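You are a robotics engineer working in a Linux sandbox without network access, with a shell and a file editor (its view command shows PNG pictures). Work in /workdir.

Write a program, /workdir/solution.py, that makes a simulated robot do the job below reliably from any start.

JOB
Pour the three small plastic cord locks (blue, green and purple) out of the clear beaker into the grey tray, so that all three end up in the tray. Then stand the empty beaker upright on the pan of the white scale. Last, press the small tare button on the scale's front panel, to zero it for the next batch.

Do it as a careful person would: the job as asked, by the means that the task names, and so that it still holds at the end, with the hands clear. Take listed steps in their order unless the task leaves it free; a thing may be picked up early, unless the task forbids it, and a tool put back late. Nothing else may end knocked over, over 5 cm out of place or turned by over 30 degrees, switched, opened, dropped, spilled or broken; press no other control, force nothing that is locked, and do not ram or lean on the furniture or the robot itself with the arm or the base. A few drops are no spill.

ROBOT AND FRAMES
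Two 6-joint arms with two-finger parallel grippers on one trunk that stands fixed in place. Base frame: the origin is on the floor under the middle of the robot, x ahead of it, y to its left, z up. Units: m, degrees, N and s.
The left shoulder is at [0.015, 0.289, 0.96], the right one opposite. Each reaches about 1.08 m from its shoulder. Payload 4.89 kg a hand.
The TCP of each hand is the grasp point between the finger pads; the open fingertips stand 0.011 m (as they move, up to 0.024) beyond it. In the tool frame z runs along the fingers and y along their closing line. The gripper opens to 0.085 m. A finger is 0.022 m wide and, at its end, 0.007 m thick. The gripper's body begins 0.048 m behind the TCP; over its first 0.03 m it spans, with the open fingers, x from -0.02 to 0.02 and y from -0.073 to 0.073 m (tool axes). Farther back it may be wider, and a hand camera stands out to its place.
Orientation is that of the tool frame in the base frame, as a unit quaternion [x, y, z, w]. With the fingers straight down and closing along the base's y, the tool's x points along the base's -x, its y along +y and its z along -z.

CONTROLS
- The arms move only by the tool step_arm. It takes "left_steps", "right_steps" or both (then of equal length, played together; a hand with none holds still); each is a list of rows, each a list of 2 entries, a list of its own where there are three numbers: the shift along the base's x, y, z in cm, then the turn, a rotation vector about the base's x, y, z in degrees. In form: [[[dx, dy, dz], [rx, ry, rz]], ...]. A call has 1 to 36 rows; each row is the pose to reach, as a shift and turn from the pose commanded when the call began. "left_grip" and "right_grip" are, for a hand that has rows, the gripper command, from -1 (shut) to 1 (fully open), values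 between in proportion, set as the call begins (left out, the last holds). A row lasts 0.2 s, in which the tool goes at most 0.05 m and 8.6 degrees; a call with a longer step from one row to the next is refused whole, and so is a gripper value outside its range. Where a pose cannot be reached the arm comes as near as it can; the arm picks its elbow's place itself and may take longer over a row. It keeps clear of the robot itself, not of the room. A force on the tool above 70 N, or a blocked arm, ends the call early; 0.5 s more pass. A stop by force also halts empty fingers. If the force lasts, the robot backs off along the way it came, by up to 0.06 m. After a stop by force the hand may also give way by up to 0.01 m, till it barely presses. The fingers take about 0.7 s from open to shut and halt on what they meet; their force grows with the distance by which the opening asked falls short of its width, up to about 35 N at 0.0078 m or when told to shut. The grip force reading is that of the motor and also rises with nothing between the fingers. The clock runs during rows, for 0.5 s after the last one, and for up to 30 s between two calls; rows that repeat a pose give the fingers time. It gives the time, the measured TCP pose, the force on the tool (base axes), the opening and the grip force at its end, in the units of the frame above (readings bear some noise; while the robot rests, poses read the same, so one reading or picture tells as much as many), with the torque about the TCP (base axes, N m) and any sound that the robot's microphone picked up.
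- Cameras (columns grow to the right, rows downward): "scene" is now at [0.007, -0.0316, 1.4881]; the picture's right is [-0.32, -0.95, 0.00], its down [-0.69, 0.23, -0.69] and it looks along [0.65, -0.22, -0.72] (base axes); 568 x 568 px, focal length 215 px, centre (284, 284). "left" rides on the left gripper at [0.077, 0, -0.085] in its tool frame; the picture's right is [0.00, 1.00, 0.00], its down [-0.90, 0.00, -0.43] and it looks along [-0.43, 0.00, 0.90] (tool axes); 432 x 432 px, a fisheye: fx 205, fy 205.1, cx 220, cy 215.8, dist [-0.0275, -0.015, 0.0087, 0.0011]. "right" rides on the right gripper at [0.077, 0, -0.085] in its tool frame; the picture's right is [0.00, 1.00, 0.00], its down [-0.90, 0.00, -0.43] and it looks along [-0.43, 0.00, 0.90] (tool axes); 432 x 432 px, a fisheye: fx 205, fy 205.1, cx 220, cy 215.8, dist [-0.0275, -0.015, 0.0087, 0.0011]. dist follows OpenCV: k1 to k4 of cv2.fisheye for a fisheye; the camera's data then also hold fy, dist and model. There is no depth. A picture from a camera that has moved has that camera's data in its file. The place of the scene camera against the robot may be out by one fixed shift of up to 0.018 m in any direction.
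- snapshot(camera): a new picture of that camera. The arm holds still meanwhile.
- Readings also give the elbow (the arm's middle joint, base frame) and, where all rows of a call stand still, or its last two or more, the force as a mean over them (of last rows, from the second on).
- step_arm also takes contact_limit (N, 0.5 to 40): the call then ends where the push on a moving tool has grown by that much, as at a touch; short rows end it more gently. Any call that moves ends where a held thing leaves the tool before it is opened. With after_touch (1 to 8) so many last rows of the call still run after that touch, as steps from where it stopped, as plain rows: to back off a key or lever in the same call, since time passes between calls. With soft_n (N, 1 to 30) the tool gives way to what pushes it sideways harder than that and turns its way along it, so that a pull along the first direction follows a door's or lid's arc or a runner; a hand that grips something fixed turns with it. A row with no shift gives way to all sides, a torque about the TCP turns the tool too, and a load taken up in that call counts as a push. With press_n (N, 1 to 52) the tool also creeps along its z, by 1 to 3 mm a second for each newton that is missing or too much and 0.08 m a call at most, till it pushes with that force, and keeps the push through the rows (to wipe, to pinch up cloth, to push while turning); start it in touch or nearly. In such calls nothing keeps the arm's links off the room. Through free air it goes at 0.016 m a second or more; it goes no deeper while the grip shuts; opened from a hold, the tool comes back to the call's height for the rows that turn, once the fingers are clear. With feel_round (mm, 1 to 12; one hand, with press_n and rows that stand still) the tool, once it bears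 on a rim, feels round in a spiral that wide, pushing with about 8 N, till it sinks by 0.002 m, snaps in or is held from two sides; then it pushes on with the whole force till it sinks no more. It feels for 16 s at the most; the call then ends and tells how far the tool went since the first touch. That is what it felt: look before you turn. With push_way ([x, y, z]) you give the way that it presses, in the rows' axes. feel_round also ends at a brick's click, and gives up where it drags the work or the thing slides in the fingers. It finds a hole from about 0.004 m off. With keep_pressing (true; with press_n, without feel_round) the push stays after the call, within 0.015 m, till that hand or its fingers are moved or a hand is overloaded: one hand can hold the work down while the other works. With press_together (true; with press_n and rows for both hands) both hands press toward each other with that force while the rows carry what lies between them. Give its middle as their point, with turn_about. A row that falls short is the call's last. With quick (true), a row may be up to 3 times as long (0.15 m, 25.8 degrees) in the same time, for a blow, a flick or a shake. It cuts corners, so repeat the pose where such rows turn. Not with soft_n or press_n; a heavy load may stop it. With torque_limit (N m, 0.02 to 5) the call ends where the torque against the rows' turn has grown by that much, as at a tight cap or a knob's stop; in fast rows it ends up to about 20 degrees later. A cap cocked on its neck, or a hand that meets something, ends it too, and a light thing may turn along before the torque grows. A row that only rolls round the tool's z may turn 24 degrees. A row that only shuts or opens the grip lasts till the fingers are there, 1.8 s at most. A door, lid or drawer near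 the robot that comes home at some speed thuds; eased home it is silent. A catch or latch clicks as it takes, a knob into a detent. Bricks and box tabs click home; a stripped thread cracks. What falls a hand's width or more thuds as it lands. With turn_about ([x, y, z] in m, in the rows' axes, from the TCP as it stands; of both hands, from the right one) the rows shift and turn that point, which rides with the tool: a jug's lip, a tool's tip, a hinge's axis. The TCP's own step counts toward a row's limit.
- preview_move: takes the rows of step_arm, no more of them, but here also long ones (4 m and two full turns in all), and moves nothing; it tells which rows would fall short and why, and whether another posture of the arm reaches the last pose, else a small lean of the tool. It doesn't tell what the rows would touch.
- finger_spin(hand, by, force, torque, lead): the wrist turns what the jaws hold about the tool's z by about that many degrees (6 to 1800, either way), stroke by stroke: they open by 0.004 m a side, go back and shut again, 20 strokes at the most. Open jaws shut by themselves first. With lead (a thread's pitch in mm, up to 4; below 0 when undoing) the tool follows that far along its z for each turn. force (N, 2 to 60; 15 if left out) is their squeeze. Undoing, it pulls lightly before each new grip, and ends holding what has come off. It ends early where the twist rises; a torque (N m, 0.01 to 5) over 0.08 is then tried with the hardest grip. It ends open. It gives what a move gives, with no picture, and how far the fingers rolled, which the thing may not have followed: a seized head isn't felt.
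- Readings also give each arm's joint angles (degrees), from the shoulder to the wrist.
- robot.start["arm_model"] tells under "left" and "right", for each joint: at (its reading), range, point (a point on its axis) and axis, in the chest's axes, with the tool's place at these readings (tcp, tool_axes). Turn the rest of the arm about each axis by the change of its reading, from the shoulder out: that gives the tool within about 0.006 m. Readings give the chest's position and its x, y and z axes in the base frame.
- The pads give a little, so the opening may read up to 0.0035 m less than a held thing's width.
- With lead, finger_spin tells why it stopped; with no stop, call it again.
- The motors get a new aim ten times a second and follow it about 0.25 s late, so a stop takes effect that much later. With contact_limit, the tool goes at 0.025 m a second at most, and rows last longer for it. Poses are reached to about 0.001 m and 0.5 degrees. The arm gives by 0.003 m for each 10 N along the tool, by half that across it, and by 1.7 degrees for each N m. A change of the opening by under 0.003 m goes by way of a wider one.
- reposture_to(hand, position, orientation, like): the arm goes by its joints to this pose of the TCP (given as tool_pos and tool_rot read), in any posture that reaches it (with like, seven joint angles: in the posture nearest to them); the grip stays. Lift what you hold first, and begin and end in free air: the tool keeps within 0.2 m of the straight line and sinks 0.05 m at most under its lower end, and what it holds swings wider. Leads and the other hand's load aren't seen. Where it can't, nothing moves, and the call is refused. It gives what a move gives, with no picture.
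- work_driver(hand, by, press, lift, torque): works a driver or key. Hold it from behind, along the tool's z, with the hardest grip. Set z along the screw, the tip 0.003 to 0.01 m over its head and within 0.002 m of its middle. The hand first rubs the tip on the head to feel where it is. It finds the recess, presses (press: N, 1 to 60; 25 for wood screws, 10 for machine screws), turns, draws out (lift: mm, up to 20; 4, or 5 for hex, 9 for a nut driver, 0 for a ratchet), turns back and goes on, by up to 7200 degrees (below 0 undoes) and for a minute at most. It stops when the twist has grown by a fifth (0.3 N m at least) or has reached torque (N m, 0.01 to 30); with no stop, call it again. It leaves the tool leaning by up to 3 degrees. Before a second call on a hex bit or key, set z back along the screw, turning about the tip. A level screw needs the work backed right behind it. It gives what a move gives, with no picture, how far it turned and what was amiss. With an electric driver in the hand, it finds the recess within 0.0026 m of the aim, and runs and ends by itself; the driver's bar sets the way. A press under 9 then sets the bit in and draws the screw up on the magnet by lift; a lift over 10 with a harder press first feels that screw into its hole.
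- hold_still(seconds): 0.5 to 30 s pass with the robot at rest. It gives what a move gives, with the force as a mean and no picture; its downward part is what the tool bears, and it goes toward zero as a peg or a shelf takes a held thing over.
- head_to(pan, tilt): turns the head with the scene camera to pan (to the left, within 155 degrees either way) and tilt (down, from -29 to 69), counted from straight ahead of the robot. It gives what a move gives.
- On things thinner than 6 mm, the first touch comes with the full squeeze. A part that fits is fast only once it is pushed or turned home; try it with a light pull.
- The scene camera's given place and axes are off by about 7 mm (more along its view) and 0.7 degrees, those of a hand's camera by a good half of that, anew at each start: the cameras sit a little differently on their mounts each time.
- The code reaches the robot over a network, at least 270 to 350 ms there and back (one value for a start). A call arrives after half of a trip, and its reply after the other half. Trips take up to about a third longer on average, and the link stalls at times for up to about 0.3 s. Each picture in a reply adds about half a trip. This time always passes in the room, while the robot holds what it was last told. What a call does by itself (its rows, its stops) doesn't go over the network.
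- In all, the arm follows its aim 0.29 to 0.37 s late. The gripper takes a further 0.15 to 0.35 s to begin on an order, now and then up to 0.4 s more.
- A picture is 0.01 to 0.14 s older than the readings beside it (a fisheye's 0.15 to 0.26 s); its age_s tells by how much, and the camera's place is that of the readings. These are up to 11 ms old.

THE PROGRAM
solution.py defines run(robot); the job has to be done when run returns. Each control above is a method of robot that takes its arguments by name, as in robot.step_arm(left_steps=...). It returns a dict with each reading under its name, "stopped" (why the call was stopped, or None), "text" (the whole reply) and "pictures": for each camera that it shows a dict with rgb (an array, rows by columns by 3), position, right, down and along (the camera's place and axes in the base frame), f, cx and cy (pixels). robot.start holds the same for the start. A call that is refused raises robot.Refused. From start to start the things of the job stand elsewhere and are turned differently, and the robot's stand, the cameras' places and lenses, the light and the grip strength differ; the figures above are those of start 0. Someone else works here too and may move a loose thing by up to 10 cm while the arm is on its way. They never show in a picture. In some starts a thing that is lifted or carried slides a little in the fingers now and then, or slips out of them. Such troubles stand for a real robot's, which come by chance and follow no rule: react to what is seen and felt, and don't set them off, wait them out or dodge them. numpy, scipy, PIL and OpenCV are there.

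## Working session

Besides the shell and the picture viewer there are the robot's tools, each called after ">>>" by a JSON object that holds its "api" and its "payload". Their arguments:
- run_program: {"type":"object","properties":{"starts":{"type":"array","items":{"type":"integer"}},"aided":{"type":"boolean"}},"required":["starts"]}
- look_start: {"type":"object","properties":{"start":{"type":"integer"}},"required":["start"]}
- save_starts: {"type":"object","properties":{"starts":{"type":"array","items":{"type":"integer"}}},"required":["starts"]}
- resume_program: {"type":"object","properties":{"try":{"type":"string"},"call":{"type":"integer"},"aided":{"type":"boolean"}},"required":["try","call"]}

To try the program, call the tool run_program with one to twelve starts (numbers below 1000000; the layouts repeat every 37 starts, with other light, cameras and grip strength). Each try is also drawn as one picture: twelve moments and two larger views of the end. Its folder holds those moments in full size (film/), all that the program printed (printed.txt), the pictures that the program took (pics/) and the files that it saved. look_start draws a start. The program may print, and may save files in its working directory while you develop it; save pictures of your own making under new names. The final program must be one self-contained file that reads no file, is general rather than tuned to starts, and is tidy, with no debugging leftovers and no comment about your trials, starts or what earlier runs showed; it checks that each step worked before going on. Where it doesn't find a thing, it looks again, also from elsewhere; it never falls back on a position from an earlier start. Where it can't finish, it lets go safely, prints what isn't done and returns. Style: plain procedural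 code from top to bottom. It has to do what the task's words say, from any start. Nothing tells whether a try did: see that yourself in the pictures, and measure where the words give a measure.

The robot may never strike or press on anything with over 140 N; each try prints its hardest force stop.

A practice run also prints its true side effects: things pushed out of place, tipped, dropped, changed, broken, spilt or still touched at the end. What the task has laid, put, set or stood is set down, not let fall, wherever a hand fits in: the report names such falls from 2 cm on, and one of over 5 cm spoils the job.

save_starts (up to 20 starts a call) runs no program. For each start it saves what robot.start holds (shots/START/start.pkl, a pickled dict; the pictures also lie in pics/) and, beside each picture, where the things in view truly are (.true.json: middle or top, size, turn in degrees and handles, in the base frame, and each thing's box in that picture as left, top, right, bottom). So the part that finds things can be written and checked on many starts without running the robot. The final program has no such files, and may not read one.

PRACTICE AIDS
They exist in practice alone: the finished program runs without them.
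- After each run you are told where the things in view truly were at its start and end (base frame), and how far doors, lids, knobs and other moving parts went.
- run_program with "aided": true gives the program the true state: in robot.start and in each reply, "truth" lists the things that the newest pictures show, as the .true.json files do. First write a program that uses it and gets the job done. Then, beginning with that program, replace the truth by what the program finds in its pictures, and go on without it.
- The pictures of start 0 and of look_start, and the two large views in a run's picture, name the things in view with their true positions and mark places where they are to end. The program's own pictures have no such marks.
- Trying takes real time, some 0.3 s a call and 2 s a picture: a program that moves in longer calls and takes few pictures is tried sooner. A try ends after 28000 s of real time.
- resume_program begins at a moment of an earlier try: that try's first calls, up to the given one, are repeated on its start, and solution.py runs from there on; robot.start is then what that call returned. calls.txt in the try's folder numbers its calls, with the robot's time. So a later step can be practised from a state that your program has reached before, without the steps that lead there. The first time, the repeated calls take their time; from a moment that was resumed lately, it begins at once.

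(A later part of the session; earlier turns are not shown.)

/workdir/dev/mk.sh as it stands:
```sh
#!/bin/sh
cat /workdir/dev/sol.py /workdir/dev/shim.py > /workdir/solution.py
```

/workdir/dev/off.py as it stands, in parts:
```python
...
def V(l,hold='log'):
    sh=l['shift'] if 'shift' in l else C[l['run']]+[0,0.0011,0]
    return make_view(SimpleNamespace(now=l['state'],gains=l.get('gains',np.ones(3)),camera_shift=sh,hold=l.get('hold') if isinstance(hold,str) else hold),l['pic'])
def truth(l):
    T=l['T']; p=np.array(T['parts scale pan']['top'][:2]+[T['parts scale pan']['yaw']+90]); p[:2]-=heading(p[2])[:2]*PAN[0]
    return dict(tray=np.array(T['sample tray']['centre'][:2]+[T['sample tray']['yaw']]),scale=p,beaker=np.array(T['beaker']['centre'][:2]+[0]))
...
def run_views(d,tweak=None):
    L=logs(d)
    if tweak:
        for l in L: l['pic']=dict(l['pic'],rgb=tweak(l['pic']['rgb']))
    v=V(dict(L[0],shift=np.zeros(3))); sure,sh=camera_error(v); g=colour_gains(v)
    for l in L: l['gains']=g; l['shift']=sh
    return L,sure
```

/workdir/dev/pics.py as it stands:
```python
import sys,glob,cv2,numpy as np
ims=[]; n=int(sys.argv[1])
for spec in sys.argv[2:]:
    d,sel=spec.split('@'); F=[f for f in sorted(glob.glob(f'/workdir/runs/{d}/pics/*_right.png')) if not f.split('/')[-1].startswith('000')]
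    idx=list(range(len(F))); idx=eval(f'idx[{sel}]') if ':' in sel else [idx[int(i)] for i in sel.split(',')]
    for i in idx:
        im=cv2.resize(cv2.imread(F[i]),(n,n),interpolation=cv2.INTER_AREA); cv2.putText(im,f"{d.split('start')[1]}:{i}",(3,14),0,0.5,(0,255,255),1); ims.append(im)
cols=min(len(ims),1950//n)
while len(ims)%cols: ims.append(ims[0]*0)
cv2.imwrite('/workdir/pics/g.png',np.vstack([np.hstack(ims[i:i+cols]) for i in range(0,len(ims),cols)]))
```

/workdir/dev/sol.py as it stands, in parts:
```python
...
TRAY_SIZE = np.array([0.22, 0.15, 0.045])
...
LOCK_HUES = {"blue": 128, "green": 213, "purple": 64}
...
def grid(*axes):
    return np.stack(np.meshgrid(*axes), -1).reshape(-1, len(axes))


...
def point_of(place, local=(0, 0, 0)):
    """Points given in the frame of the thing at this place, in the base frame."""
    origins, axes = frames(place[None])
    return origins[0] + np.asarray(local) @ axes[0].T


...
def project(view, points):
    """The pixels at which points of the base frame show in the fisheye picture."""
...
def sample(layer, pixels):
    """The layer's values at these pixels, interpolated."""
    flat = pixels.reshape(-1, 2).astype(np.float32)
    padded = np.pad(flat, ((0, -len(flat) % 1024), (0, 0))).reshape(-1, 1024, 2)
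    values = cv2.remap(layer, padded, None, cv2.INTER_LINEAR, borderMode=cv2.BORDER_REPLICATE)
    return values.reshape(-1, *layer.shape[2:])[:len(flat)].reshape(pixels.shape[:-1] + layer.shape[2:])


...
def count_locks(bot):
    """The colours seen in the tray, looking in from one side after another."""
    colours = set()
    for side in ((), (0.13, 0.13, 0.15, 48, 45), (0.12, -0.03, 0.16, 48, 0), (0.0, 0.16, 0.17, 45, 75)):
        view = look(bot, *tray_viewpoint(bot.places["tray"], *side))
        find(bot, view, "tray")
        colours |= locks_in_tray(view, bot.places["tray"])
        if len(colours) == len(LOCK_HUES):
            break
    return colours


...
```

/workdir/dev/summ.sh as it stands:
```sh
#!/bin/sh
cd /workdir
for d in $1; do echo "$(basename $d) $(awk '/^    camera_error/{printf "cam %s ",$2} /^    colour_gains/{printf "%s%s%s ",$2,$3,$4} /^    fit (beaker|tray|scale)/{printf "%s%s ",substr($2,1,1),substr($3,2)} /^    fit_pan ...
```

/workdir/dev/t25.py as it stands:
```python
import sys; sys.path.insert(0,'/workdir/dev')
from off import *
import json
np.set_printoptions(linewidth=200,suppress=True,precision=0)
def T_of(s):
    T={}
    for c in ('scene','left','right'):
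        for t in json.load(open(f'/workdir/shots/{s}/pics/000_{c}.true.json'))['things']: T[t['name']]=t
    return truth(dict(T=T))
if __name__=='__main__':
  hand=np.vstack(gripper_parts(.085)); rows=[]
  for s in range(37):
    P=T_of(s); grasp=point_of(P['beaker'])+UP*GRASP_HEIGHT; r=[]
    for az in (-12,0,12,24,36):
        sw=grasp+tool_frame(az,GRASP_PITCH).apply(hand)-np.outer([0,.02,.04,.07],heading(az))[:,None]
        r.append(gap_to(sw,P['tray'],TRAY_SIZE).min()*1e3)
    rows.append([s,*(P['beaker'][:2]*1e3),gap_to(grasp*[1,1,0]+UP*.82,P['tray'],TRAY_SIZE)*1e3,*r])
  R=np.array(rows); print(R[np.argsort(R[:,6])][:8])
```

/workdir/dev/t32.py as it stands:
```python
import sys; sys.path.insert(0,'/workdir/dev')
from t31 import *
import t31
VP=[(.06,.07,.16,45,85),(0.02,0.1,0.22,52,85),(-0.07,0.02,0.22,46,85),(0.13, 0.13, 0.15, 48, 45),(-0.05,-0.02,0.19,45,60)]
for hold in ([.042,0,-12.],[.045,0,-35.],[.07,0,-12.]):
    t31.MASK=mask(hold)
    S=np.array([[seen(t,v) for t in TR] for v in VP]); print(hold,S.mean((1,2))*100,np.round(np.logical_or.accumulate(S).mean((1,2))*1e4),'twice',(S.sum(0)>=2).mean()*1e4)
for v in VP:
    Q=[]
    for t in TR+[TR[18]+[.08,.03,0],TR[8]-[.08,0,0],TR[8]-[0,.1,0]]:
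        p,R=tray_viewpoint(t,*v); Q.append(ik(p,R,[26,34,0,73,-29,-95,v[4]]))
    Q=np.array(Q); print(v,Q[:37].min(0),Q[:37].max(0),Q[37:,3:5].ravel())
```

```bash
cd /workdir && python - <<'EOF'
s=open('dev/sol.py').read()
a='''    """The colours seen in the tray, looking in from one side after another."""
    colours = set()
    for side in ((), (0.13, 0.13, 0.15, 48, 45), (0.12, -0.03, 0.16, 48, 0), (0.0, 0.16, 0.17, 45, 75)):
'''
b='''    """The colours seen in the tray, looking in from one side after another, so that no wall hides a lock."""
    colours = set()
    for side in ((), (0.02, 0.1, 0.2, 50), (-0.06, 0.03, 0.2, 45), (-0.05, -0.02, 0.18, 45, 60), (0.13, 0.13, 0.15, 48, 45)):
'''
assert s.count(a)==1
open('dev/sol.py','w').write(s.replace(a,b))
EOF
sed -i 's/^VP=.*/VP=[(.06,.07,.16,45,85),(0.02,0.1,0.2,50,85),(-0.06,0.03,0.2,45,85),(-0.05,-0.02,0.18,45,60),(0.13, 0.13, 0.15, 48, 45)]/' dev/t32.py; python dev/t32.py
cat > dev/t33.py <<'EOF'
import sys; sys.path.insert(0,'/workdir/dev')
from off import *
def chroma_of(view,tray,m=.006):
    long, wide = TRAY_SIZE[:2] / 2 - m
    opening = grid(np.arange(-long, long, 0.002), np.arange(-wide, wide, 0.002), [TRAY_SIZE[2]])
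    pixels = project(view, point_of(tray, opening)); pixels = pixels[sample(view["bare"], pixels) > 0.99]
    logs = np.log(sample(view["rgb"], pixels) + 0.03)
    c = logs[:, 0] - logs[:, 1] + 1j * (logs[:, 2] - logs[:, 1])
    return c-(np.median(c.real) + 1j * np.median(c.imag))
def counts(c):
    h=np.angle(c[np.abs(c)>.25],deg=True)%360
    return [int((np.abs(h-x)<11).sum()) for x in LOCK_HUES.values()],[round(float(np.median(h[np.abs(h-x)<28])),0) if (np.abs(h-x)<28).sum()>8 else -1 for x in LOCK_HUES.values()]
if __name__=='__main__':
  rows=[];neg=[]
  for pat in sys.argv[1:]:
    for d in sorted(glob.glob('/workdir/runs/'+pat)):
        try: L,_=run_views(d[9:])
        except Exception as e: continue
        first=True
        for l in L:
            if l['tag']=='count_locks': n,h=counts(chroma_of(V(l),truth(l)['tray'])); rows.append((d[14:],l['i'],n,h))
            if l['tag']=='settle:pour' and first: first=False; neg.append(counts(chroma_of(V(l),truth(l)['tray']))[0])
  N=np.array([r[2] for r in rows]);H=np.array([r[3] for r in rows]); print(len(rows),'neg max',np.max(neg,0)); print(np.percentile(N,[0,5,20,50],axis=0)); H[H<0]=np.nan; print(np.nanpercentile(H,[0,5,50,95,100],axis=0))
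  for r in sorted(rows,key=lambda r:min(r[2]))[:14]: print(r)
EOF
python dev/t33.py '010_*' '011_*' '016_*' '02[123]_*'
```

```text
[0.042, 0, -12.0] [79. 96. 86. 29. 90.] [7884. 9697. 9926. 9955. 9983.] twice 9848.317705460564
[0.045, 0, -35.0] [81. 97. 86. 28. 91.] [8142. 9839. 9913. 9941. 9982.] twice 9866.70343813201
[0.07, 0, -12.0] [96. 99. 88. 34. 92.] [ 9619.  9972.  9972. 10000. 10000.] twice 9928.295642581357
(0.06, 0.07, 0.16, 45, 85) [ 19.  14.  -0.  70. -30. -97.  90.] [ 33.  36.   0. 102. -20. -95.  92.] [ 52. -37. 105. -19. 101. -20.]
(0.02, 0.1, 0.2, 50, 85) [ 21.  21.  -0.  46. -49. -98.  92.] [ 35.  45.   0.  85. -35. -96.  94.] [  0. -71.  89. -34.  84. -35.]
(-0.06, 0.03, 0.2, 45, 85) [ 14.  25.  -0.  33. -49. -92.  86.] [ 27.  53.   0.  81. -30. -91.  87.] [  0. -61.  85. -28.  80. -30.]
(-0.05, -0.02, 0.18, 45, 60) [  9.  22.  -0.  44. -42. -88.  58.] [ 22.  49.   0.  87. -26. -88.  58.] [  0. -63.  91. -24.  86. -26.]
(0.13, 0.13, 0.15, 48, 45) [  28.   13.   -0.   76.  -30. -104.   56.] [ 42.  32.   0. 104. -23. -99.  61.] [ 61. -36. 107. -22. 103. -23.]
42 neg max [0 0 0]
[[42.   36.   41.  ]
 [49.05 40.05 48.  ]
 [54.2  47.2  57.2 ]
 [70.   67.5  70.  ]]
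[[122. 206.  63.]
 [122. 212.  63.]
 [124. 215.  64.]
 [126. 218.  65.]
 [128. 220.  67.]]
('011_start110', 7, [70, 36, 69], [124.0, 214.0, 65.0])
('016_start267', 7, [72, 39, 66], [123.0, 215.0, 65.0])
('016_start258', 7, [62, 40, 43], [126.0, 220.0, 65.0])
('010_start15', 7, [74, 54, 41], [123.0, 213.0, 67.0])
('016_start108', 7, [74, 41, 64], [128.0, 206.0, 65.0])
('016_start272', 7, [67, 41, 75], [127.0, 212.0, 65.0])
('011_start103', 7, [53, 42, 77], [123.0, 216.0, 64.0])
('022_start13', 7, [42, 69, 70], [124.0, 216.0, 65.0])
('010_start3', 10, [47, 46, 62], [125.0, 211.0, 64.0])
('016_start213', 7, [74, 46, 76], [124.0, 218.0, 64.0])
('021_start55', 11, [75, 47, 74], [125.0, 213.0, 64.0])
('010_start12', 7, [69, 60, 48], [123.0, 215.0, 65.0])
('010_start23', 7, [70, 71, 48], [125.0, 216.0, 64.0])
('016_start202', 7, [70, 48, 57], [123.0, 215.0, 64.0])
```

```bash
cd /workdir && sh dev/mk.sh; cat >> solution.py <<'EOF'

_lit = locks_in_tray; _N = [0]
def locks_in_tray(view, tray):
    r = _lit(view, tray); _N[0] += 1
    return r if _N[0] >= 5 else set()
EOF
```

```text
(no output)
```

>>> {"api": "run_program", "payload": {"starts": [1017,45,68], "aided": true}}

```text
start 1017: the program ran to its end; ended at 105 s after 56 calls; force stops 0; side effects: none; picture: runs/025_start1017/film.png
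truly, at the start (base frame, m): beaker middle [0.68, 0.199, 0.845], turned -90.0 degrees; sample tray middle [0.726, -0.048, 0.822], turned 117.0 degrees; cord lock middle [0.662, 0.2, 0.809], turned -92.0 degrees; cord lock middle [0.68, 0.2, 0.809], turned -90.0 degrees; cord lock middle [0.698, 0.2, 0.809], turned -88.0 degrees; parts scale pan top [1.009, -0.002, 0.864], turned -82.0 degrees; computer power button middle [0.608, 0.368, 0.923], slid to -0.0 (shut 0.0, open 0.003); computer middle [0.838, 0.41, 1.012], turned -90.0 degrees
truly, at the end (base frame, m): beaker middle [0.984, -0.005, 0.909], turned -86.0 degrees; sample tray middle [0.726, -0.048, 0.822], turned 117.0 degrees; cord lock middle [0.693, -0.099, 0.809], turned -106.0 degrees; cord lock middle [0.715, -0.074, 0.809], turned 42.0 degrees; cord lock middle [0.729, -0.051, 0.812], turned 151.0 degrees; parts scale pan top [1.009, -0.002, 0.864], turned -82.0 degrees; computer power button middle [0.608, 0.368, 0.923], slid to -0.0 (shut 0.0, open 0.003); log sheet middle [0.83, -0.3, 0.8]
truly, parts that move: computer power button slides from 0 (shut) to 3 (open) mm: -0 at the start, -0 to -0 on the way, -0 at the end; parts scale tare button slides from 0 (shut) to 3 (open) mm: -0 at the start, -0 to 2.8 on the way, -0 at the end; computer bench fourth door turns from 0 (shut) to 100 (open) degrees: 0 at the start, 0 to 0 on the way, 0 at the end
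Done: the cord locks are in the tray, the beaker stands on the scale and the scale reads zero.
pics 19 cpu 4

start 45: the program ran to its end; ended at 124 s after 72 calls; force stops 0; side effects: none; picture: runs/025_start45/film.png
truly, at the start (base frame, m): beaker middle [0.58, 0.149, 0.845], turned -90.0 degrees; sample tray middle [0.629, -0.109, 0.822], turned -2.0 degrees; cord lock middle [0.562, 0.15, 0.809], turned -92.0 degrees; cord lock middle [0.58, 0.15, 0.809], turned -90.0 degrees; cord lock middle [0.598, 0.15, 0.809], turned -88.0 degrees; parts scale pan top [0.909, -0.052, 0.864], turned -82.0 degrees; computer power button middle [0.508, 0.318, 0.923], slid to -0.0 (shut 0.0, open 0.003); computer middle [0.738, 0.36, 1.012], turned -90.0 degrees
truly, at the end (base frame, m): beaker middle [0.888, -0.052, 0.909], turned -92.0 degrees; sample tray middle [0.629, -0.109, 0.822], turned -2.0 degrees; cord lock middle [0.591, -0.156, 0.812], turned -161.0 degrees; cord lock middle [0.625, -0.162, 0.809], turned -122.0 degrees; cord lock middle [0.576, -0.138, 0.809], turned 33.0 degrees; computer power button middle [0.508, 0.318, 0.923], slid to -0.0 (shut 0.0, open 0.003); log sheet middle [0.73, -0.35, 0.8]; pull tester up button middle [0.564, 0.647, 0.954], slid to -0.0 (shut 0.0, open 0.003); computer middle [0.738, 0.36, 1.012], turned -90.0 degrees
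truly, parts that move: computer power button slides from 0 (shut) to 3 (open) mm: -0 at the start, -0 to -0 on the way, -0 at the end; pull tester up button slides from 0 (shut) to 3 (open) mm: -0 at the start, -0 to -0 on the way, -0 at the end; parts scale tare button slides from 0 (shut) to 3 (open) mm: -0 at the start, -0 to 2.7 on the way, -0 at the end; computer bench fourth door turns from 0 (shut) to 100 (open) degrees: 0 at the start, 0 to 0 on the way, 0 at the end
Done: the cord locks are in the tray, the beaker stands on the scale and the scale reads zero.
pics 24 cpu 5

start 68: the program ran to its end; ended at 102 s after 56 calls; force stops 0; side effects: none; picture: runs/025_start68/film.png
truly, at the start (base frame, m): beaker middle [0.68, 0.199, 0.845], turned -90.0 degrees; sample tray middle [0.687, -0.025, 0.823], turned 17.0 degrees; cord lock middle [0.662, 0.2, 0.809], turned -92.0 degrees; cord lock middle [0.68, 0.2, 0.809], turned -90.0 degrees; cord lock middle [0.698, 0.2, 0.809], turned -88.0 degrees; parts scale pan top [1.009, -0.002, 0.864], turned -82.0 degrees; computer power button middle [0.608, 0.368, 0.923], slid to -0.0 (shut 0.0, open 0.003); computer middle [0.838, 0.41, 1.012], turned -90.0 degrees
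truly, at the end (base frame, m): beaker middle [0.986, -0.009, 0.909], turned -92.0 degrees; sample tray middle [0.687, -0.025, 0.823], turned 17.0 degrees; cord lock middle [0.68, -0.075, 0.81], turned 13.0 degrees; cord lock middle [0.618, -0.083, 0.81], turned 166.0 degrees; cord lock middle [0.647, -0.046, 0.81], turned -158.0 degrees; parts scale pan top [1.009, -0.002, 0.864], turned -82.0 degrees; computer power button middle [0.608, 0.368, 0.923], slid to -0.0 (shut 0.0, open 0.003); log sheet middle [0.83, -0.3, 0.8]
truly, parts that move: computer power button slides from 0 (shut) to 3 (open) mm: -0 at the start, -0 to -0 on the way, -0 at the end; parts scale tare button slides from 0 (shut) to 3 (open) mm: -0 at the start, -0 to 2.4 on the way, -0 at the end; computer bench fourth door turns from 0 (shut) to 100 (open) degrees: 0 at the start, 0 to 0 on the way, 0 at the end
Done: the cord locks are in the tray, the beaker stands on the scale and the scale reads zero.
pics 19 cpu 4
```

```bash
cd /workdir && sh dev/summ.sh 'runs/025_*'; python dev/t33.py '025_*' | tail -14; grep -h "count_locks \[" runs/025_start1017/notes.txt | cut -c1-150; grep -c "out of reach" runs/025_*/notes.txt; grep -n "MOVED\|SLIP\|left the tool" runs/025_*/notes.txt | cut -c1-250; python dev/pics.py 380 025_start1017@7:12 025_start68@7:12
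```

```text
025_start1017 cam 1.26 [0.98,1.01,1.02] b.82 t.75 s.54 b.75 b.73 h42,-10 t.63 st1.00 t.63 L3 t.70 L3 t.50 L3 t.38 L2 t.65 L3 s.50 h43.5,-14 st0.99 True t.71 s.51 p.76 i26.5 click p.77 i19 
025_start45 cam 1.30 [1.05,1.0,0.96] b.82 t.73 s.49 b.76 b.71 h91.5,-6 b.76 b.79 b.71 h43.5,-12 t.57 st1.00 t.56 L3 t.73 L3 t.59 L3 t.41 L2 t.60 L3 s.49 h49.5,-4 st1.00 True t.79 s.53 p.79 i26.5 click p.74 i18.5 
025_start68 cam 1.45 [1.01,1.0,1.0] b.81 t.63 s.54 b.75 b.76 h45,-12 t.64 st1.00 t.65 L3 t.73 L3 t.61 L2 t.46 L1 t.62 L3 s.50 h52.5,-10 st1.00 True t.64 s.55 p.80 i27.5 click p.79 i18.5 
('025_start1017', 10, [0, 72, 29], [-1, 215.0, 64.0])
('025_start45', 15, [0, 50, 80], [-1, 214.0, 63.0])
('025_start68', 9, [78, 80, 0], [123.0, 215.0, -1])
('025_start68', 10, [0, 80, 0], [-1, 215.0, -1])
('025_start1017', 11, [57, 51, 77], [127.0, 214.0, 65.0])
('025_start45', 12, [74, 51, 72], [125.0, 213.0, 65.0])
('025_start1017', 8, [52, 77, 78], [125.0, 213.0, 63.0])
('025_start1017', 9, [52, 83, 83], [125.0, 215.0, 63.0])
('025_start45', 14, [77, 55, 80], [124.0, 214.0, 63.0])
('025_start1017', 7, [60, 60, 73], [126.0, 213.0, 64.0])
('025_start45', 13, [84, 61, 79], [126.0, 213.0, 64.0])
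('025_start68', 11, [76, 79, 66], [123.0, 215.0, 64.0])
('025_start45', 16, [78, 70, 83], [124.0, 213.0, 63.0])
('025_start68', 7, [70, 77, 70], [125.0, 215.0, 63.0])
  t44.1 count_locks [0.6477, -0.0, 0.9603] [26.0, 34.0, 0.0, 72.0, -29.0, -95.0, 90.0] gap 0.0683 [-0.2, 0.6, 0.0]   
  t46.4 count_locks [0.6734, 0.0426, 0.9995] [29.0, 44.0, 0.0, 49.0, -48.0, -96.0, 92.0] gap 0.0683 [-0.5, 0.1, -0.4]   
  t48.8 count_locks [0.7745, 0.0017, 1.0008] [22.0, 50.0, 0.0, 38.0, -46.0, -92.0, 86.0] gap 0.0683 [-0.3, -0.4, -0.4]   
  t51.3 count_locks [0.7806, -0.0488, 0.9801] [17.0, 46.0, 0.0, 48.0, -41.0, -88.0, 58.0] gap 0.0683 [0.1, 0.3, -0.2]   
  t54.5 count_locks [0.5603, 0.0312, 0.9497] [34.0, 31.0, 0.0, 79.0, -29.0, -100.0, 56.0] gap 0.0683 [0.5, 0.2, -0.3]   
runs/025_start1017/notes.txt:0
runs/025_start45/notes.txt:0
runs/025_start68/notes.txt:0
```

View /workdir/pics/g.png

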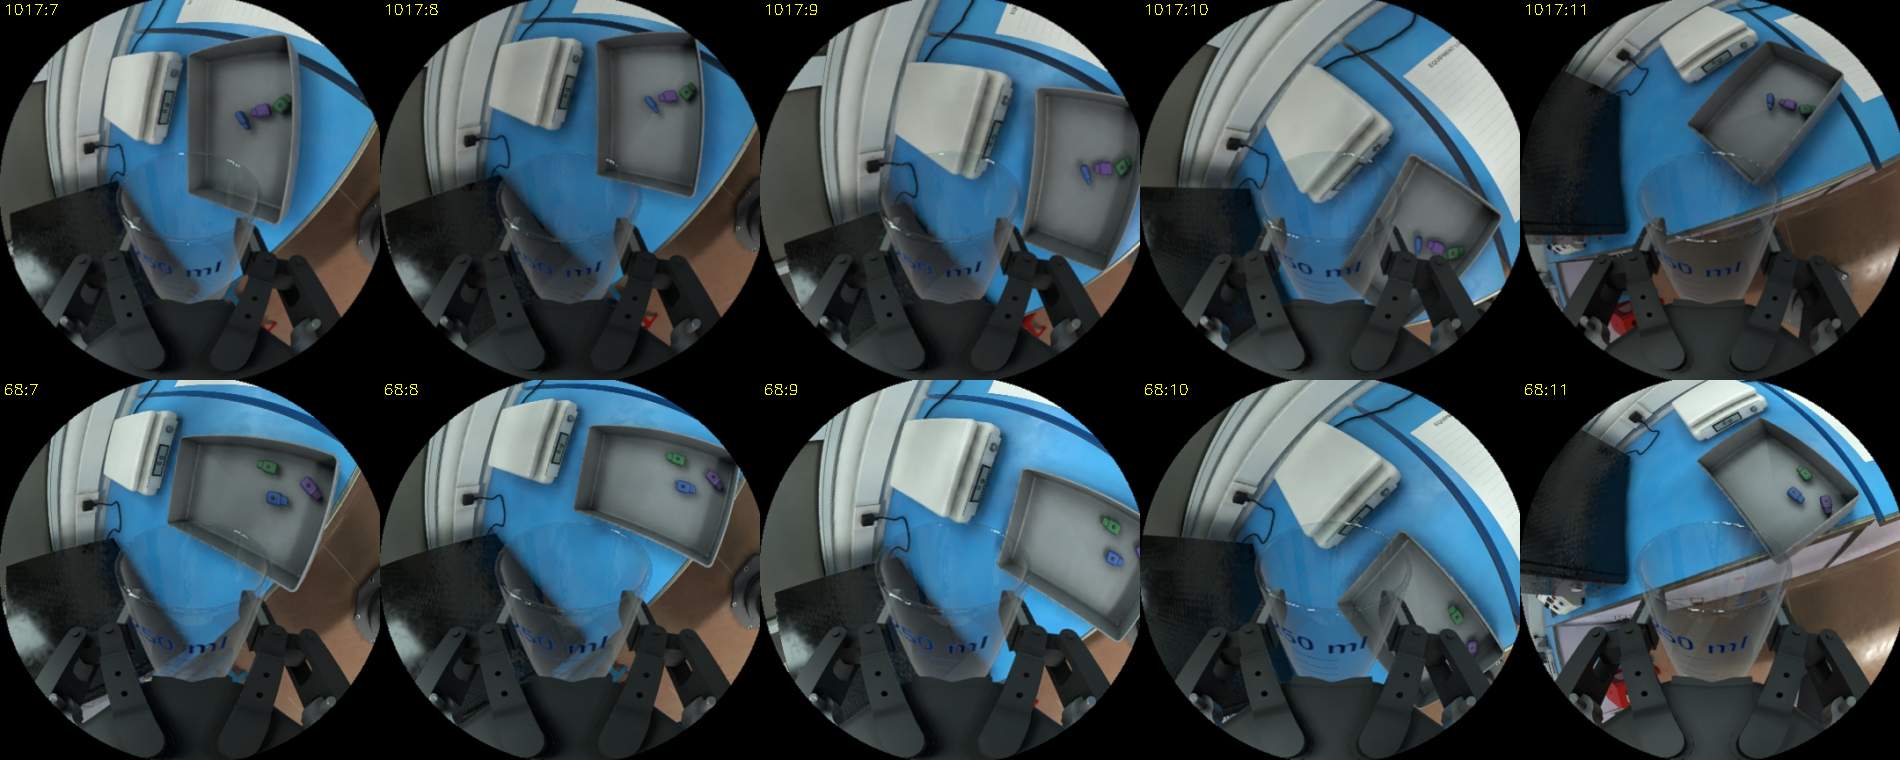

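```bash
cd /workdir && cp dev/sol.py solution.py && python -m py_compile solution.py && wc -l solution.py && md5sum solution.py
```

```text
774 solution.py
1814ed20b4070c0754b2716a5f4db1e3  solution.py
```

>>> {"api": "run_program", "payload": {"starts": [1025,1026,1027,1028,1029,1030,1031,1032,1033,1034,1035,1036]}}

```text
start 1025: the program ran to its end; ended at 95 s after 48 calls; force stops 0; side effects: none; picture: runs/026_start1025/film.png
truly, at the start (base frame, m): beaker middle [0.63, 0.149, 0.845], turned -90.0 degrees; sample tray middle [0.647, -0.088, 0.823], turned -116.0 degrees; cord lock middle [0.612, 0.15, 0.809], turned -92.0 degrees; cord lock middle [0.63, 0.15, 0.809], turned -90.0 degrees; cord lock middle [0.648, 0.15, 0.809], turned -88.0 degrees; parts scale pan top [0.959, -0.052, 0.864], turned -82.0 degrees; computer power button middle [0.558, 0.318, 0.923], slid to -0.0 (shut 0.0, open 0.003); computer middle [0.788, 0.36, 1.012], turned -90.0 degrees
truly, at the end (base frame, m): beaker middle [0.944, -0.049, 0.909], turned -88.0 degrees; sample tray middle [0.647, -0.088, 0.823], turned -116.0 degrees; cord lock middle [0.635, -0.176, 0.81], turned -139.0 degrees; cord lock middle [0.62, -0.109, 0.81], turned 6.0 degrees; cord lock middle [0.67, -0.115, 0.81], turned -64.0 degrees; parts scale pan top [0.959, -0.052, 0.864], turned -82.0 degrees; computer power button middle [0.558, 0.318, 0.923], slid to -0.0 (shut 0.0, open 0.003); log sheet middle [0.78, -0.35, 0.8]
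truly, parts that move: computer power button slides from 0 (shut) to 3 (open) mm: -0 at the start, -0 to -0 on the way, -0 at the end; parts scale tare button slides from 0 (shut) to 3 (open) mm: -0 at the start, -0 to 2.7 on the way, -0 at the end; computer bench fourth door turns from 0 (shut) to 100 (open) degrees: 0 at the start, 0 to 0 on the way, 0 at the end
Done: the cord locks are in the tray, the beaker stands on the scale and the scale reads zero.

start 1026: the program ran to its end; ended at 92 s after 48 calls; force stops 0; side effects: none; picture: runs/026_start1026/film.png
truly, at the start (base frame, m): beaker middle [0.58, 0.199, 0.845], turned -90.0 degrees; sample tray middle [0.59, -0.055, 0.823], turned 110.0 degrees; cord lock middle [0.562, 0.2, 0.809], turned -92.0 degrees; cord lock middle [0.58, 0.2, 0.809], turned -90.0 degrees; cord lock middle [0.598, 0.2, 0.809], turned -88.0 degrees; parts scale pan top [0.909, -0.002, 0.864], turned -82.0 degrees; computer power button middle [0.508, 0.368, 0.923], slid to -0.0 (shut 0.0, open 0.003); computer middle [0.738, 0.41, 1.012], turned -90.0 degrees; log sheet middle [0.73, -0.3, 0.8]
truly, at the end (base frame, m): beaker middle [0.885, -0.006, 0.909], turned -84.0 degrees; sample tray middle [0.59, -0.055, 0.823], turned 110.0 degrees; cord lock middle [0.578, -0.156, 0.813], turned 90.0 degrees; cord lock middle [0.537, -0.069, 0.81], turned 92.0 degrees; cord lock middle [0.552, -0.108, 0.81], turned 139.0 degrees; parts scale pan top [0.909, -0.002, 0.864], turned -82.0 degrees; computer power button middle [0.508, 0.368, 0.923], slid to -0.0 (shut 0.0, open 0.003); log sheet middle [0.73, -0.3, 0.8]; computer middle [0.738, 0.41, 1.012], turned -90.0 degrees
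truly, parts that move: computer power button slides from 0 (shut) to 3 (open) mm: -0 at the start, -0 to -0 on the way, -0 at the end; parts scale tare button slides from 0 (shut) to 3 (open) mm: -0 at the start, -0 to 2.8 on the way, -0 at the end; computer bench fourth door turns from 0 (shut) to 100 (open) degrees: 0 at the start, 0 to 0 on the way, 0 at the end
Done: the cord locks are in the tray, the beaker stands on the scale and the scale reads zero.

start 1027: the program ran to its end; ended at 98 s after 48 calls; force stops 0; side effects: none; picture: runs/026_start1027/film.png
truly, at the start (base frame, m): beaker middle [0.63, 0.099, 0.845], turned -90.0 degrees; sample tray middle [0.645, -0.132, 0.823], turned -59.0 degrees; cord lock middle [0.612, 0.1, 0.809], turned -92.0 degrees; cord lock middle [0.63, 0.1, 0.809], turned -90.0 degrees; cord lock middle [0.648, 0.1, 0.809], turned -88.0 degrees; parts scale pan top [0.959, -0.102, 0.864], turned -82.0 degrees; computer power button middle [0.558, 0.268, 0.923], slid to -0.0 (shut 0.0, open 0.003); computer middle [0.788, 0.31, 1.012], turned -90.0 degrees; log sheet middle [0.78, -0.4, 0.8]
truly, at the end (base frame, m): beaker middle [0.94, -0.104, 0.909], turned -93.0 degrees; sample tray middle [0.645, -0.132, 0.823], turned -59.0 degrees; cord lock middle [0.61, -0.183, 0.81], turned 106.0 degrees; cord lock middle [0.634, -0.189, 0.81], turned 86.0 degrees; cord lock middle [0.64, -0.151, 0.813], turned 171.0 degrees; parts scale pan top [0.959, -0.102, 0.864], turned -82.0 degrees; computer power button middle [0.558, 0.268, 0.923], slid to -0.0 (shut 0.0, open 0.003); log sheet middle [0.78, -0.4, 0.8]; pull tester up button middle [0.614, 0.597, 0.954], slid to -0.0 (shut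 0.0, open 0.003); pull tester stop button middle [0.594, 0.597, 0.923], slid to -0.0 (shut 0.0, open 0.003)
truly, parts that move: computer power button slides from 0 (shut) to 3 (open) mm: -0 at the start, -0 to -0 on the way, -0 at the end; pull tester up button slides from 0 (shut) to 3 (open) mm: -0 at the start, -0 to -0 on the way, -0 at the end; pull tester stop button slides from 0 (shut) to 3 (open) mm: -0 at the start, -0 to -0 on the way, -0 at the end; parts scale tare button slides from 0 (shut) to 3 (open) mm: -0 at the start, -0 to 2.6 on the way, -0 at the end; computer bench fourth door turns from 0 (shut) to 100 (open) degrees: 0 at the start, 0 to 0 on the way, 0 at the end
Done: the cord locks are in the tray, the beaker stands on the scale and the scale reads zero.

start 1028: the program ran to its end; ended at 98 s after 48 calls; force stops 0; side effects: none; picture: runs/026_start1028/film.png
truly, at the start (base frame, m): beaker middle [0.58, 0.149, 0.845], turned -90.0 degrees; sample tray middle [0.568, -0.096, 0.823], turned -178.0 degrees; cord lock middle [0.562, 0.15, 0.809], turned -92.0 degrees; cord lock middle [0.58, 0.15, 0.809], turned -90.0 degrees; cord lock middle [0.598, 0.15, 0.809], turned -88.0 degrees; parts scale pan top [0.909, -0.052, 0.864], turned -82.0 degrees; computer power button middle [0.508, 0.318, 0.923], slid to -0.0 (shut 0.0, open 0.003); computer middle [0.738, 0.36, 1.012], turned -90.0 degrees
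truly, at the end (base frame, m): beaker middle [0.889, -0.059, 0.909], turned -88.0 degrees; sample tray middle [0.568, -0.096, 0.823], turned -178.0 degrees; cord lock middle [0.496, -0.157, 0.81], turned 14.0 degrees; cord lock middle [0.531, -0.137, 0.81], turned -109.0 degrees; cord lock middle [0.508, -0.111, 0.81], turned 49.0 degrees; parts scale pan top [0.909, -0.052, 0.864], turned -82.0 degrees; computer power button middle [0.508, 0.318, 0.923], slid to -0.0 (shut 0.0, open 0.003); log sheet middle [0.73, -0.35, 0.8]; computer middle [0.738, 0.36, 1.012], turned -90.0 degrees
truly, parts that move: computer power button slides from 0 (shut) to 3 (open) mm: -0 at the start, -0 to -0 on the way, -0 at the end; parts scale tare button slides from 0 (shut) to 3 (open) mm: -0 at the start, -0 to 2.6 on the way, -0 at the end; computer bench fourth door turns from 0 (shut) to 100 (open) degrees: 0 at the start, 0 to 0 on the way, 0 at the end
Done: the cord locks are in the tray, the beaker stands on the scale and the scale reads zero.

start 1029: the program ran to its end; ended at 98 s after 48 calls; force stops 0; side effects: none; picture: runs/026_start1029/film.png
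truly, at the start (base frame, m): beaker middle [0.63, 0.199, 0.845], turned -90.0 degrees; sample tray middle [0.695, -0.048, 0.822], turned 80.0 degrees; cord lock middle [0.612, 0.2, 0.809], turned -92.0 degrees; cord lock middle [0.63, 0.2, 0.809], turned -90.0 degrees; cord lock middle [0.648, 0.2, 0.809], turned -88.0 degrees; parts scale pan top [0.959, -0.002, 0.864], turned -82.0 degrees; computer power button middle [0.558, 0.368, 0.923], slid to -0.0 (shut 0.0, open 0.003); computer middle [0.788, 0.41, 1.012], turned -90.0 degrees; log sheet middle [0.78, -0.3, 0.8]
truly, at the end (base frame, m): beaker middle [0.943, -0.001, 0.909], turned -90.0 degrees; sample tray middle [0.695, -0.048, 0.822], turned 80.0 degrees; cord lock middle [0.705, -0.127, 0.809], turned -87.0 degrees; cord lock middle [0.659, -0.079, 0.809], turned -152.0 degrees; cord lock middle [0.692, -0.076, 0.812], turned 135.0 degrees; parts scale pan top [0.959, -0.002, 0.864], turned -82.0 degrees; computer power button middle [0.558, 0.368, 0.923], slid to -0.0 (shut 0.0, open 0.003); log sheet middle [0.78, -0.3, 0.8]
truly, parts that move: computer power button slides from 0 (shut) to 3 (open) mm: -0 at the start, -0 to -0 on the way, -0 at the end; parts scale tare button slides from 0 (shut) to 3 (open) mm: -0 at the start, -0 to 2.5 on the way, -0 at the end; computer bench fourth door turns from 0 (shut) to 100 (open) degrees: 0 at the start, 0 to 0 on the way, 0 at the end
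Done: the cord locks are in the tray, the beaker stands on the scale and the scale reads zero.

start 1030: the program ran to its end; ended at 95 s after 48 calls; force stops 0; side effects: none; picture: runs/026_start1030/film.png
truly, at the start (base frame, m): beaker middle [0.68, 0.199, 0.845], turned -90.0 degrees; sample tray middle [0.687, -0.025, 0.823], turned 17.0 degrees; cord lock middle [0.662, 0.2, 0.809], turned -92.0 degrees; cord lock middle [0.68, 0.2, 0.809], turned -90.0 degrees; cord lock middle [0.698, 0.2, 0.809], turned -88.0 degrees; parts scale pan top [1.009, -0.002, 0.864], turned -82.0 degrees; computer power button middle [0.608, 0.368, 0.923], slid to -0.0 (shut 0.0, open 0.003); computer middle [0.838, 0.41, 1.012], turned -90.0 degrees
truly, at the end (base frame, m): beaker middle [0.987, -0.006, 0.909], turned -86.0 degrees; sample tray middle [0.687, -0.025, 0.823], turned 17.0 degrees; cord lock middle [0.638, -0.074, 0.81], turned 165.0 degrees; cord lock middle [0.699, -0.084, 0.813], turned 2.0 degrees; cord lock middle [0.67, -0.066, 0.81], turned 18.0 degrees; parts scale pan top [1.009, -0.002, 0.864], turned -82.0 degrees; computer power button middle [0.608, 0.368, 0.923], slid to -0.0 (shut 0.0, open 0.003); log sheet middle [0.83, -0.3, 0.8]
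truly, parts that move: computer power button slides from 0 (shut) to 3 (open) mm: -0 at the start, -0 to -0 on the way, -0 at the end; parts scale tare button slides from 0 (shut) to 3 (open) mm: -0 at the start, -0 to 2.5 on the way, -0 at the end; computer bench fourth door turns from 0 (shut) to 100 (open) degrees: 0 at the start, 0 to 0 on the way, 0 at the end
Done: the cord locks are in the tray, the beaker stands on the scale and the scale reads zero.

start 1031: the program ran to its end; ended at 96 s after 48 calls; force stops 0; side effects: none; picture: runs/026_start1031/film.png
truly, at the start (base frame, m): beaker middle [0.63, 0.199, 0.845], turned -90.0 degrees; sample tray middle [0.651, -0.054, 0.822], turned 70.0 degrees; cord lock middle [0.612, 0.2, 0.809], turned -92.0 degrees; cord lock middle [0.63, 0.2, 0.809], turned -90.0 degrees; cord lock middle [0.648, 0.2, 0.809], turned -88.0 degrees; parts scale pan top [0.959, -0.002, 0.864], turned -82.0 degrees; computer power button middle [0.558, 0.368, 0.923], slid to -0.0 (shut 0.0, open 0.003); computer middle [0.788, 0.41, 1.012], turned -90.0 degrees
truly, at the end (base frame, m): beaker middle [0.935, -0.006, 0.909], turned -85.0 degrees; sample tray middle [0.651, -0.054, 0.822], turned 70.0 degrees; cord lock middle [0.608, -0.081, 0.809], turned -122.0 degrees; cord lock middle [0.669, -0.103, 0.809], turned -79.0 degrees; cord lock middle [0.645, -0.069, 0.809], turned 44.0 degrees; parts scale pan top [0.959, -0.002, 0.864], turned -82.0 degrees; computer power button middle [0.558, 0.368, 0.923], slid to -0.0 (shut 0.0, open 0.003); log sheet middle [0.78, -0.3, 0.8]
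truly, parts that move: computer power button slides from 0 (shut) to 3 (open) mm: -0 at the start, -0 to -0 on the way, -0 at the end; parts scale tare button slides from 0 (shut) to 3 (open) mm: -0 at the start, -0 to 2.5 on the way, -0 at the end; computer bench fourth door turns from 0 (shut) to 100 (open) degrees: 0 at the start, 0 to 0 on the way, 0 at the end
Done: the cord locks are in the tray, the beaker stands on the scale and the scale reads zero.

start 1032: the program ran to its end; ended at 95 s after 48 calls; force stops 0; side effects: none; picture: runs/026_start1032/film.png
truly, at the start (base frame, m): beaker middle [0.63, 0.149, 0.845], turned -90.0 degrees; sample tray middle [0.661, -0.11, 0.822], turned 170.0 degrees; cord lock middle [0.612, 0.15, 0.809], turned -92.0 degrees; cord lock middle [0.63, 0.15, 0.809], turned -90.0 degrees; cord lock middle [0.648, 0.15, 0.809], turned -88.0 degrees; parts scale pan top [0.959, -0.052, 0.864], turned -82.0 degrees; computer power button middle [0.558, 0.318, 0.923], slid to -0.0 (shut 0.0, open 0.003); log sheet middle [0.78, -0.35, 0.8]; computer middle [0.788, 0.36, 1.012], turned -90.0 degrees
truly, at the end (base frame, m): beaker middle [0.936, -0.055, 0.909], turned -88.0 degrees; sample tray middle [0.661, -0.11, 0.822], turned 170.0 degrees; cord lock middle [0.641, -0.158, 0.812], turned -102.0 degrees; cord lock middle [0.629, -0.134, 0.809], turned -143.0 degrees; cord lock middle [0.666, -0.161, 0.812], turned -81.0 degrees; parts scale pan top [0.959, -0.052, 0.864], turned -82.0 degrees; computer power button middle [0.558, 0.318, 0.923], slid to -0.0 (shut 0.0, open 0.003); log sheet middle [0.78, -0.35, 0.8]
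truly, parts that move: computer power button slides from 0 (shut) to 3 (open) mm: -0 at the start, -0 to -0 on the way, -0 at the end; parts scale tare button slides from 0 (shut) to 3 (open) mm: -0 at the start, -0 to 2.7 on the way, -0 at the end; computer bench fourth door turns from 0 (shut) to 100 (open) degrees: 0 at the start, 0 to 0 on the way, 0 at the end
Done: the cord locks are in the tray, the beaker stands on the scale and the scale reads zero.

start 1033: the program ran to its end; ended at 93 s after 48 calls; force stops 0; side effects: none; picture: runs/026_start1033/film.png
truly, at the start (base frame, m): beaker middle [0.68, 0.149, 0.845], turned -90.0 degrees; sample tray middle [0.691, -0.085, 0.823], turned 170.0 degrees; cord lock middle [0.662, 0.15, 0.809], turned -92.0 degrees; cord lock middle [0.68, 0.15, 0.809], turned -90.0 degrees; cord lock middle [0.698, 0.15, 0.809], turned -88.0 degrees; parts scale pan top [1.009, -0.052, 0.864], turned -82.0 degrees; computer power button middle [0.608, 0.318, 0.923], slid to -0.0 (shut 0.0, open 0.003); computer middle [0.838, 0.36, 1.012], turned -90.0 degrees
truly, at the end (base frame, m): beaker middle [0.981, -0.059, 0.909], turned -94.0 degrees; sample tray middle [0.691, -0.085, 0.823], turned 170.0 degrees; cord lock middle [0.65, -0.119, 0.81], turned 19.0 degrees; cord lock middle [0.687, -0.101, 0.81], turned -108.0 degrees; cord lock middle [0.671, -0.135, 0.81], turned -129.0 degrees; parts scale pan top [1.008, -0.053, 0.864], turned -81.0 degrees; computer power button middle [0.608, 0.318, 0.923], slid to -0.0 (shut 0.0, open 0.003); log sheet middle [0.83, -0.35, 0.8]
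truly, parts that move: computer power button slides from 0 (shut) to 3 (open) mm: -0 at the start, -0 to -0 on the way, -0 at the end; parts scale tare button slides from 0 (shut) to 3 (open) mm: -0 at the start, -0 to 2.7 on the way, -0 at the end; computer bench fourth door turns from 0 (shut) to 100 (open) degrees: 0 at the start, 0 to 0 on the way, 0 at the end
Done: the cord locks are in the tray, the beaker stands on the scale and the scale reads zero.

start 1034: the program ran to its end; ended at 96 s after 48 calls; force stops 0; side effects: none; picture: runs/026_start1034/film.png
truly, at the start (base frame, m): beaker middle [0.58, 0.149, 0.845], turned -90.0 degrees; sample tray middle [0.579, -0.072, 0.823], turned 63.0 degrees; cord lock middle [0.562, 0.15, 0.809], turned -92.0 degrees; cord lock middle [0.58, 0.15, 0.809], turned -90.0 degrees; cord lock middle [0.598, 0.15, 0.809], turned -88.0 degrees; parts scale pan top [0.909, -0.052, 0.864], turned -82.0 degrees; computer power button middle [0.508, 0.318, 0.923], slid to -0.0 (shut 0.0, open 0.003); computer middle [0.738, 0.36, 1.012], turned -90.0 degrees; log sheet middle [0.73, -0.35, 0.8]
truly, at the end (base frame, m): beaker middle [0.886, -0.056, 0.909], turned -87.0 degrees; sample tray middle [0.579, -0.072, 0.823], turned 63.0 degrees; cord lock middle [0.539, -0.13, 0.81], turned -97.0 degrees; cord lock middle [0.512, -0.1, 0.813], turned 176.0 degrees; cord lock middle [0.561, -0.091, 0.81], turned 14.0 degrees; parts scale pan top [0.909, -0.052, 0.864], turned -82.0 degrees; computer power button middle [0.508, 0.318, 0.923], slid to -0.0 (shut 0.0, open 0.003); log sheet middle [0.73, -0.35, 0.8]; pull tester up button middle [0.564, 0.647, 0.954], slid to -0.0 (shut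 0.0, open 0.003); computer middle [0.738, 0.36, 1.012], turned -90.0 degrees
truly, parts that move: computer power button slides from 0 (shut) to 3 (open) mm: -0 at the start, -0 to -0 on the way, -0 at the end; pull tester up button slides from 0 (shut) to 3 (open) mm: -0 at the start, -0 to -0 on the way, -0 at the end; parts scale tare button slides from 0 (shut) to 3 (open) mm: -0 at the start, -0 to 2.6 on the way, -0 at the end; computer bench fourth door turns from 0 (shut) to 100 (open) degrees: 0 at the start, 0 to 0 on the way, 0 at the end
Done: the cord locks are in the tray, the beaker stands on the scale and the scale reads zero.

start 1035: the program ran to its end; ended at 93 s after 48 calls; force stops 0; side effects: none; picture: runs/026_start1035/film.png
truly, at the start (base frame, m): beaker middle [0.63, 0.149, 0.845], turned -90.0 degrees; sample tray middle [0.674, -0.104, 0.822], turned 94.0 degrees; cord lock middle [0.612, 0.15, 0.809], turned -92.0 degrees; cord lock middle [0.63, 0.15, 0.809], turned -90.0 degrees; cord lock middle [0.648, 0.15, 0.809], turned -88.0 degrees; parts scale pan top [0.959, -0.052, 0.864], turned -82.0 degrees; computer power button middle [0.558, 0.318, 0.923], slid to -0.0 (shut 0.0, open 0.003); computer middle [0.788, 0.36, 1.012], turned -90.0 degrees
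truly, at the end (base frame, m): beaker middle [0.944, -0.056, 0.909], turned -89.0 degrees; sample tray middle [0.674, -0.104, 0.822], turned 94.0 degrees; cord lock middle [0.64, -0.196, 0.812], turned 16.0 degrees; cord lock middle [0.64, -0.145, 0.809], turned -169.0 degrees; cord lock middle [0.676, -0.163, 0.809], turned 38.0 degrees; parts scale pan top [0.959, -0.052, 0.864], turned -82.0 degrees; computer power button middle [0.558, 0.318, 0.923], slid to -0.0 (shut 0.0, open 0.003); log sheet middle [0.78, -0.35, 0.8]
truly, parts that move: computer power button slides from 0 (shut) to 3 (open) mm: -0 at the start, -0 to -0 on the way, -0 at the end; parts scale tare button slides from 0 (shut) to 3 (open) mm: -0 at the start, -0 to 2.6 on the way, -0 at the end; computer bench fourth door turns from 0 (shut) to 100 (open) degrees: 0 at the start, 0 to 0 on the way, 0 at the end
Done: the cord locks are in the tray, the beaker stands on the scale and the scale reads zero.

start 1036: the program ran to its end; ended at 120 s after 64 calls; force stops 0; side effects: none; picture: runs/026_start1036/film.png
truly, at the start (base frame, m): beaker middle [0.63, 0.099, 0.845], turned -90.0 degrees; sample tray middle [0.644, -0.137, 0.823], turned -166.0 degrees; cord lock middle [0.612, 0.1, 0.809], turned -92.0 degrees; cord lock middle [0.63, 0.1, 0.809], turned -90.0 degrees; cord lock middle [0.648, 0.1, 0.809], turned -88.0 degrees; parts scale pan top [0.959, -0.102, 0.864], turned -82.0 degrees; computer power button middle [0.558, 0.268, 0.923], slid to -0.0 (shut 0.0, open 0.003); computer middle [0.788, 0.31, 1.012], turned -90.0 degrees; log sheet middle [0.78, -0.4, 0.8]
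truly, at the end (base frame, m): beaker middle [0.936, -0.106, 0.909], turned -96.0 degrees; sample tray middle [0.644, -0.137, 0.823], turned -166.0 degrees; cord lock middle [0.587, -0.179, 0.81], turned 120.0 degrees; cord lock middle [0.652, -0.178, 0.813], turned -41.0 degrees; cord lock middle [0.607, -0.158, 0.813], turned 22.0 degrees; parts scale pan top [0.959, -0.102, 0.864], turned -82.0 degrees; computer power button middle [0.558, 0.268, 0.923], slid to -0.0 (shut 0.0, open 0.003); log sheet middle [0.78, -0.4, 0.8]; pull tester up button middle [0.614, 0.597, 0.954], slid to -0.0 (shut 0.0, open 0.003)
truly, parts that move: computer power button slides from 0 (shut) to 3 (open) mm: -0 at the start, -0 to -0 on the way, -0 at the end; pull tester up button slides from 0 (shut) to 3 (open) mm: -0 at the start, -0 to -0 on the way, -0 at the end; parts scale tare button slides from 0 (shut) to 3 (open) mm: -0 at the start, -0 to 2.6 on the way, -0 at the end; computer bench fourth door turns from 0 (shut) to 100 (open) degrees: 0 at the start, 0 to 0 on the way, 0 at the end
Done: the cord locks are in the tray, the beaker stands on the scale and the scale reads zero.
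```

```bash
cd /workdir && sed -n 16,44p runs/025_start45/notes.txt | cut -c1-175; cat > dev/t34.py <<'EOF'
import sys; sys.path.insert(0,'/workdir/dev')
from t25 import *
n=0
for d in sorted(glob.glob('/workdir/runs/0*/log.pkl')):
    d=d[:-8]; s=int(d.split('start')[1])
    try: L=logs(d[9:]); P=T_of(s%37); Q=truth(L[0])
    except Exception as e: continue
    n+=1
    e={k:round(np.linalg.norm((P[k]-Q[k])[:2])*1e3) for k in P}
    if max(e.values())>3: print(d,e)
print(n)
EOF
python dev/t34.py
```

```text
  t17.6 grasp_beaker [0.5814, 0.1494, 0.843] [48.0, 47.0, 0.0, 84.0, 27.0, -125.0, 8.0] gap 0.0852 [-0.7, 0.3, 0.0]   
  t20.0 set_fingers [0.5813, 0.1492, 0.8434] [48.0, 47.0, 0.0, 84.0, 27.0, -125.0, 9.0] gap 0.0682 [0.9, -0.1, 0.4]   
  t22.4 pick_up [0.5801, 0.1516, 0.9486] [47.0, 40.0, 0.0, 74.0, -2.0, -122.0, 15.0] gap 0.0665 [0.7, -0.2, -2.5]   
pic 3 pick_up
    in hand [-0.049, 0.0, 0.017] tilt 2
  t24.2 pick_up [0.5821, 0.1498, 0.9498] [48.0, 45.0, 0.0, 61.0, -22.0, -126.0, 24.0] gap 0.0666 [-0.9, -0.4, -1.1]   
pic 4 pick_up
    in hand [-0.048, -0.0, 0.018] tilt 6
    measure_hold [0.0915, 0.0, -6.0]
  t27.1 set_down [0.5825, 0.1491, 0.9036] [48.0, 42.0, 0.0, 87.0, 32.0, -126.0, 4.0] gap 0.0666 [0.2, -0.7, 9.4]   
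  t28.4 set_down [0.5824, 0.1492, 0.9037] [48.0, 42.0, 0.0, 87.0, 33.0, -126.0, 4.0] gap 0.0666 [0.6, -0.3, 2.0]  stopped in row 2 (right hand): the force on the tool changed 
  t29.9 set_fingers [0.5814, 0.1488, 0.9036] [48.0, 42.0, 0.0, 87.0, 32.0, -126.0, 5.0] gap 0.0856 [-0.5, 0.3, 0.3]   
  t31.9 let_go [0.4934, 0.1302, 0.9228] [54.0, 35.0, 0.0, 97.0, 34.0, -132.0, 6.0] gap 0.0856 [0.3, 0.2, 1.0]   
    set_down True
  t34.0 settle_on [0.4929, 0.1323, 0.9313] [51.0, 37.0, 0.0, 76.0, -19.0, -121.0, 25.0] gap 0.0856 [0.8, 0.1, 0.1]   
pic 5 settle:grasp_beaker
    fit beaker 0.76 [0.619, 0.153, 0.0] err [0.5, 0.5]
  t35.8 settle_on [0.5311, 0.1341, 0.9294] [48.0, 39.0, 0.0, 72.0, -20.0, -119.0, 23.0] gap 0.0856 [0.1, -0.2, -0.3]   
pic 6 settle:grasp_beaker
    fit beaker 0.79 [0.619, 0.153, 0.0] err [1.0, 1.0]
  t38.2 grasp_beaker [0.549, 0.1378, 0.8607] [50.0, 43.0, 0.0, 90.0, 28.0, -126.0, 9.0] gap 0.0856 [0.9, 0.0, 0.7]   
pic 7 grasp_beaker
    fit beaker 0.71 [0.619, 0.153, 0.0] err [0.5, 0.5]
  t40.7 grasp_beaker [0.6191, 0.1526, 0.8428] [46.0, 50.0, 0.0, 80.0, 25.0, -123.0, 8.0] gap 0.0856 [-0.1, 0.1, -1.3]   
  t43.1 set_fingers [0.6197, 0.153, 0.8433] [46.0, 50.0, 0.0, 80.0, 25.0, -123.0, 8.0] gap 0.068 [0.4, 0.0, -0.1]   
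  t45.5 pick_up [0.6197, 0.1497, 0.9498] [44.0, 43.0, 0.0, 69.0, -5.0, -120.0, 14.0] gap 0.068 [0.6, 0.4, -1.5]   
pic 8 pick_up
    in hand [0.002, -0.0, -0.001] tilt 10
  t47.3 pick_up [0.618, 0.1533, 0.9505] [46.0, 48.0, 0.0, 56.0, -23.0, -124.0, 22.0] gap 0.068 [-0.3, -0.5, -0.6]   
84
```

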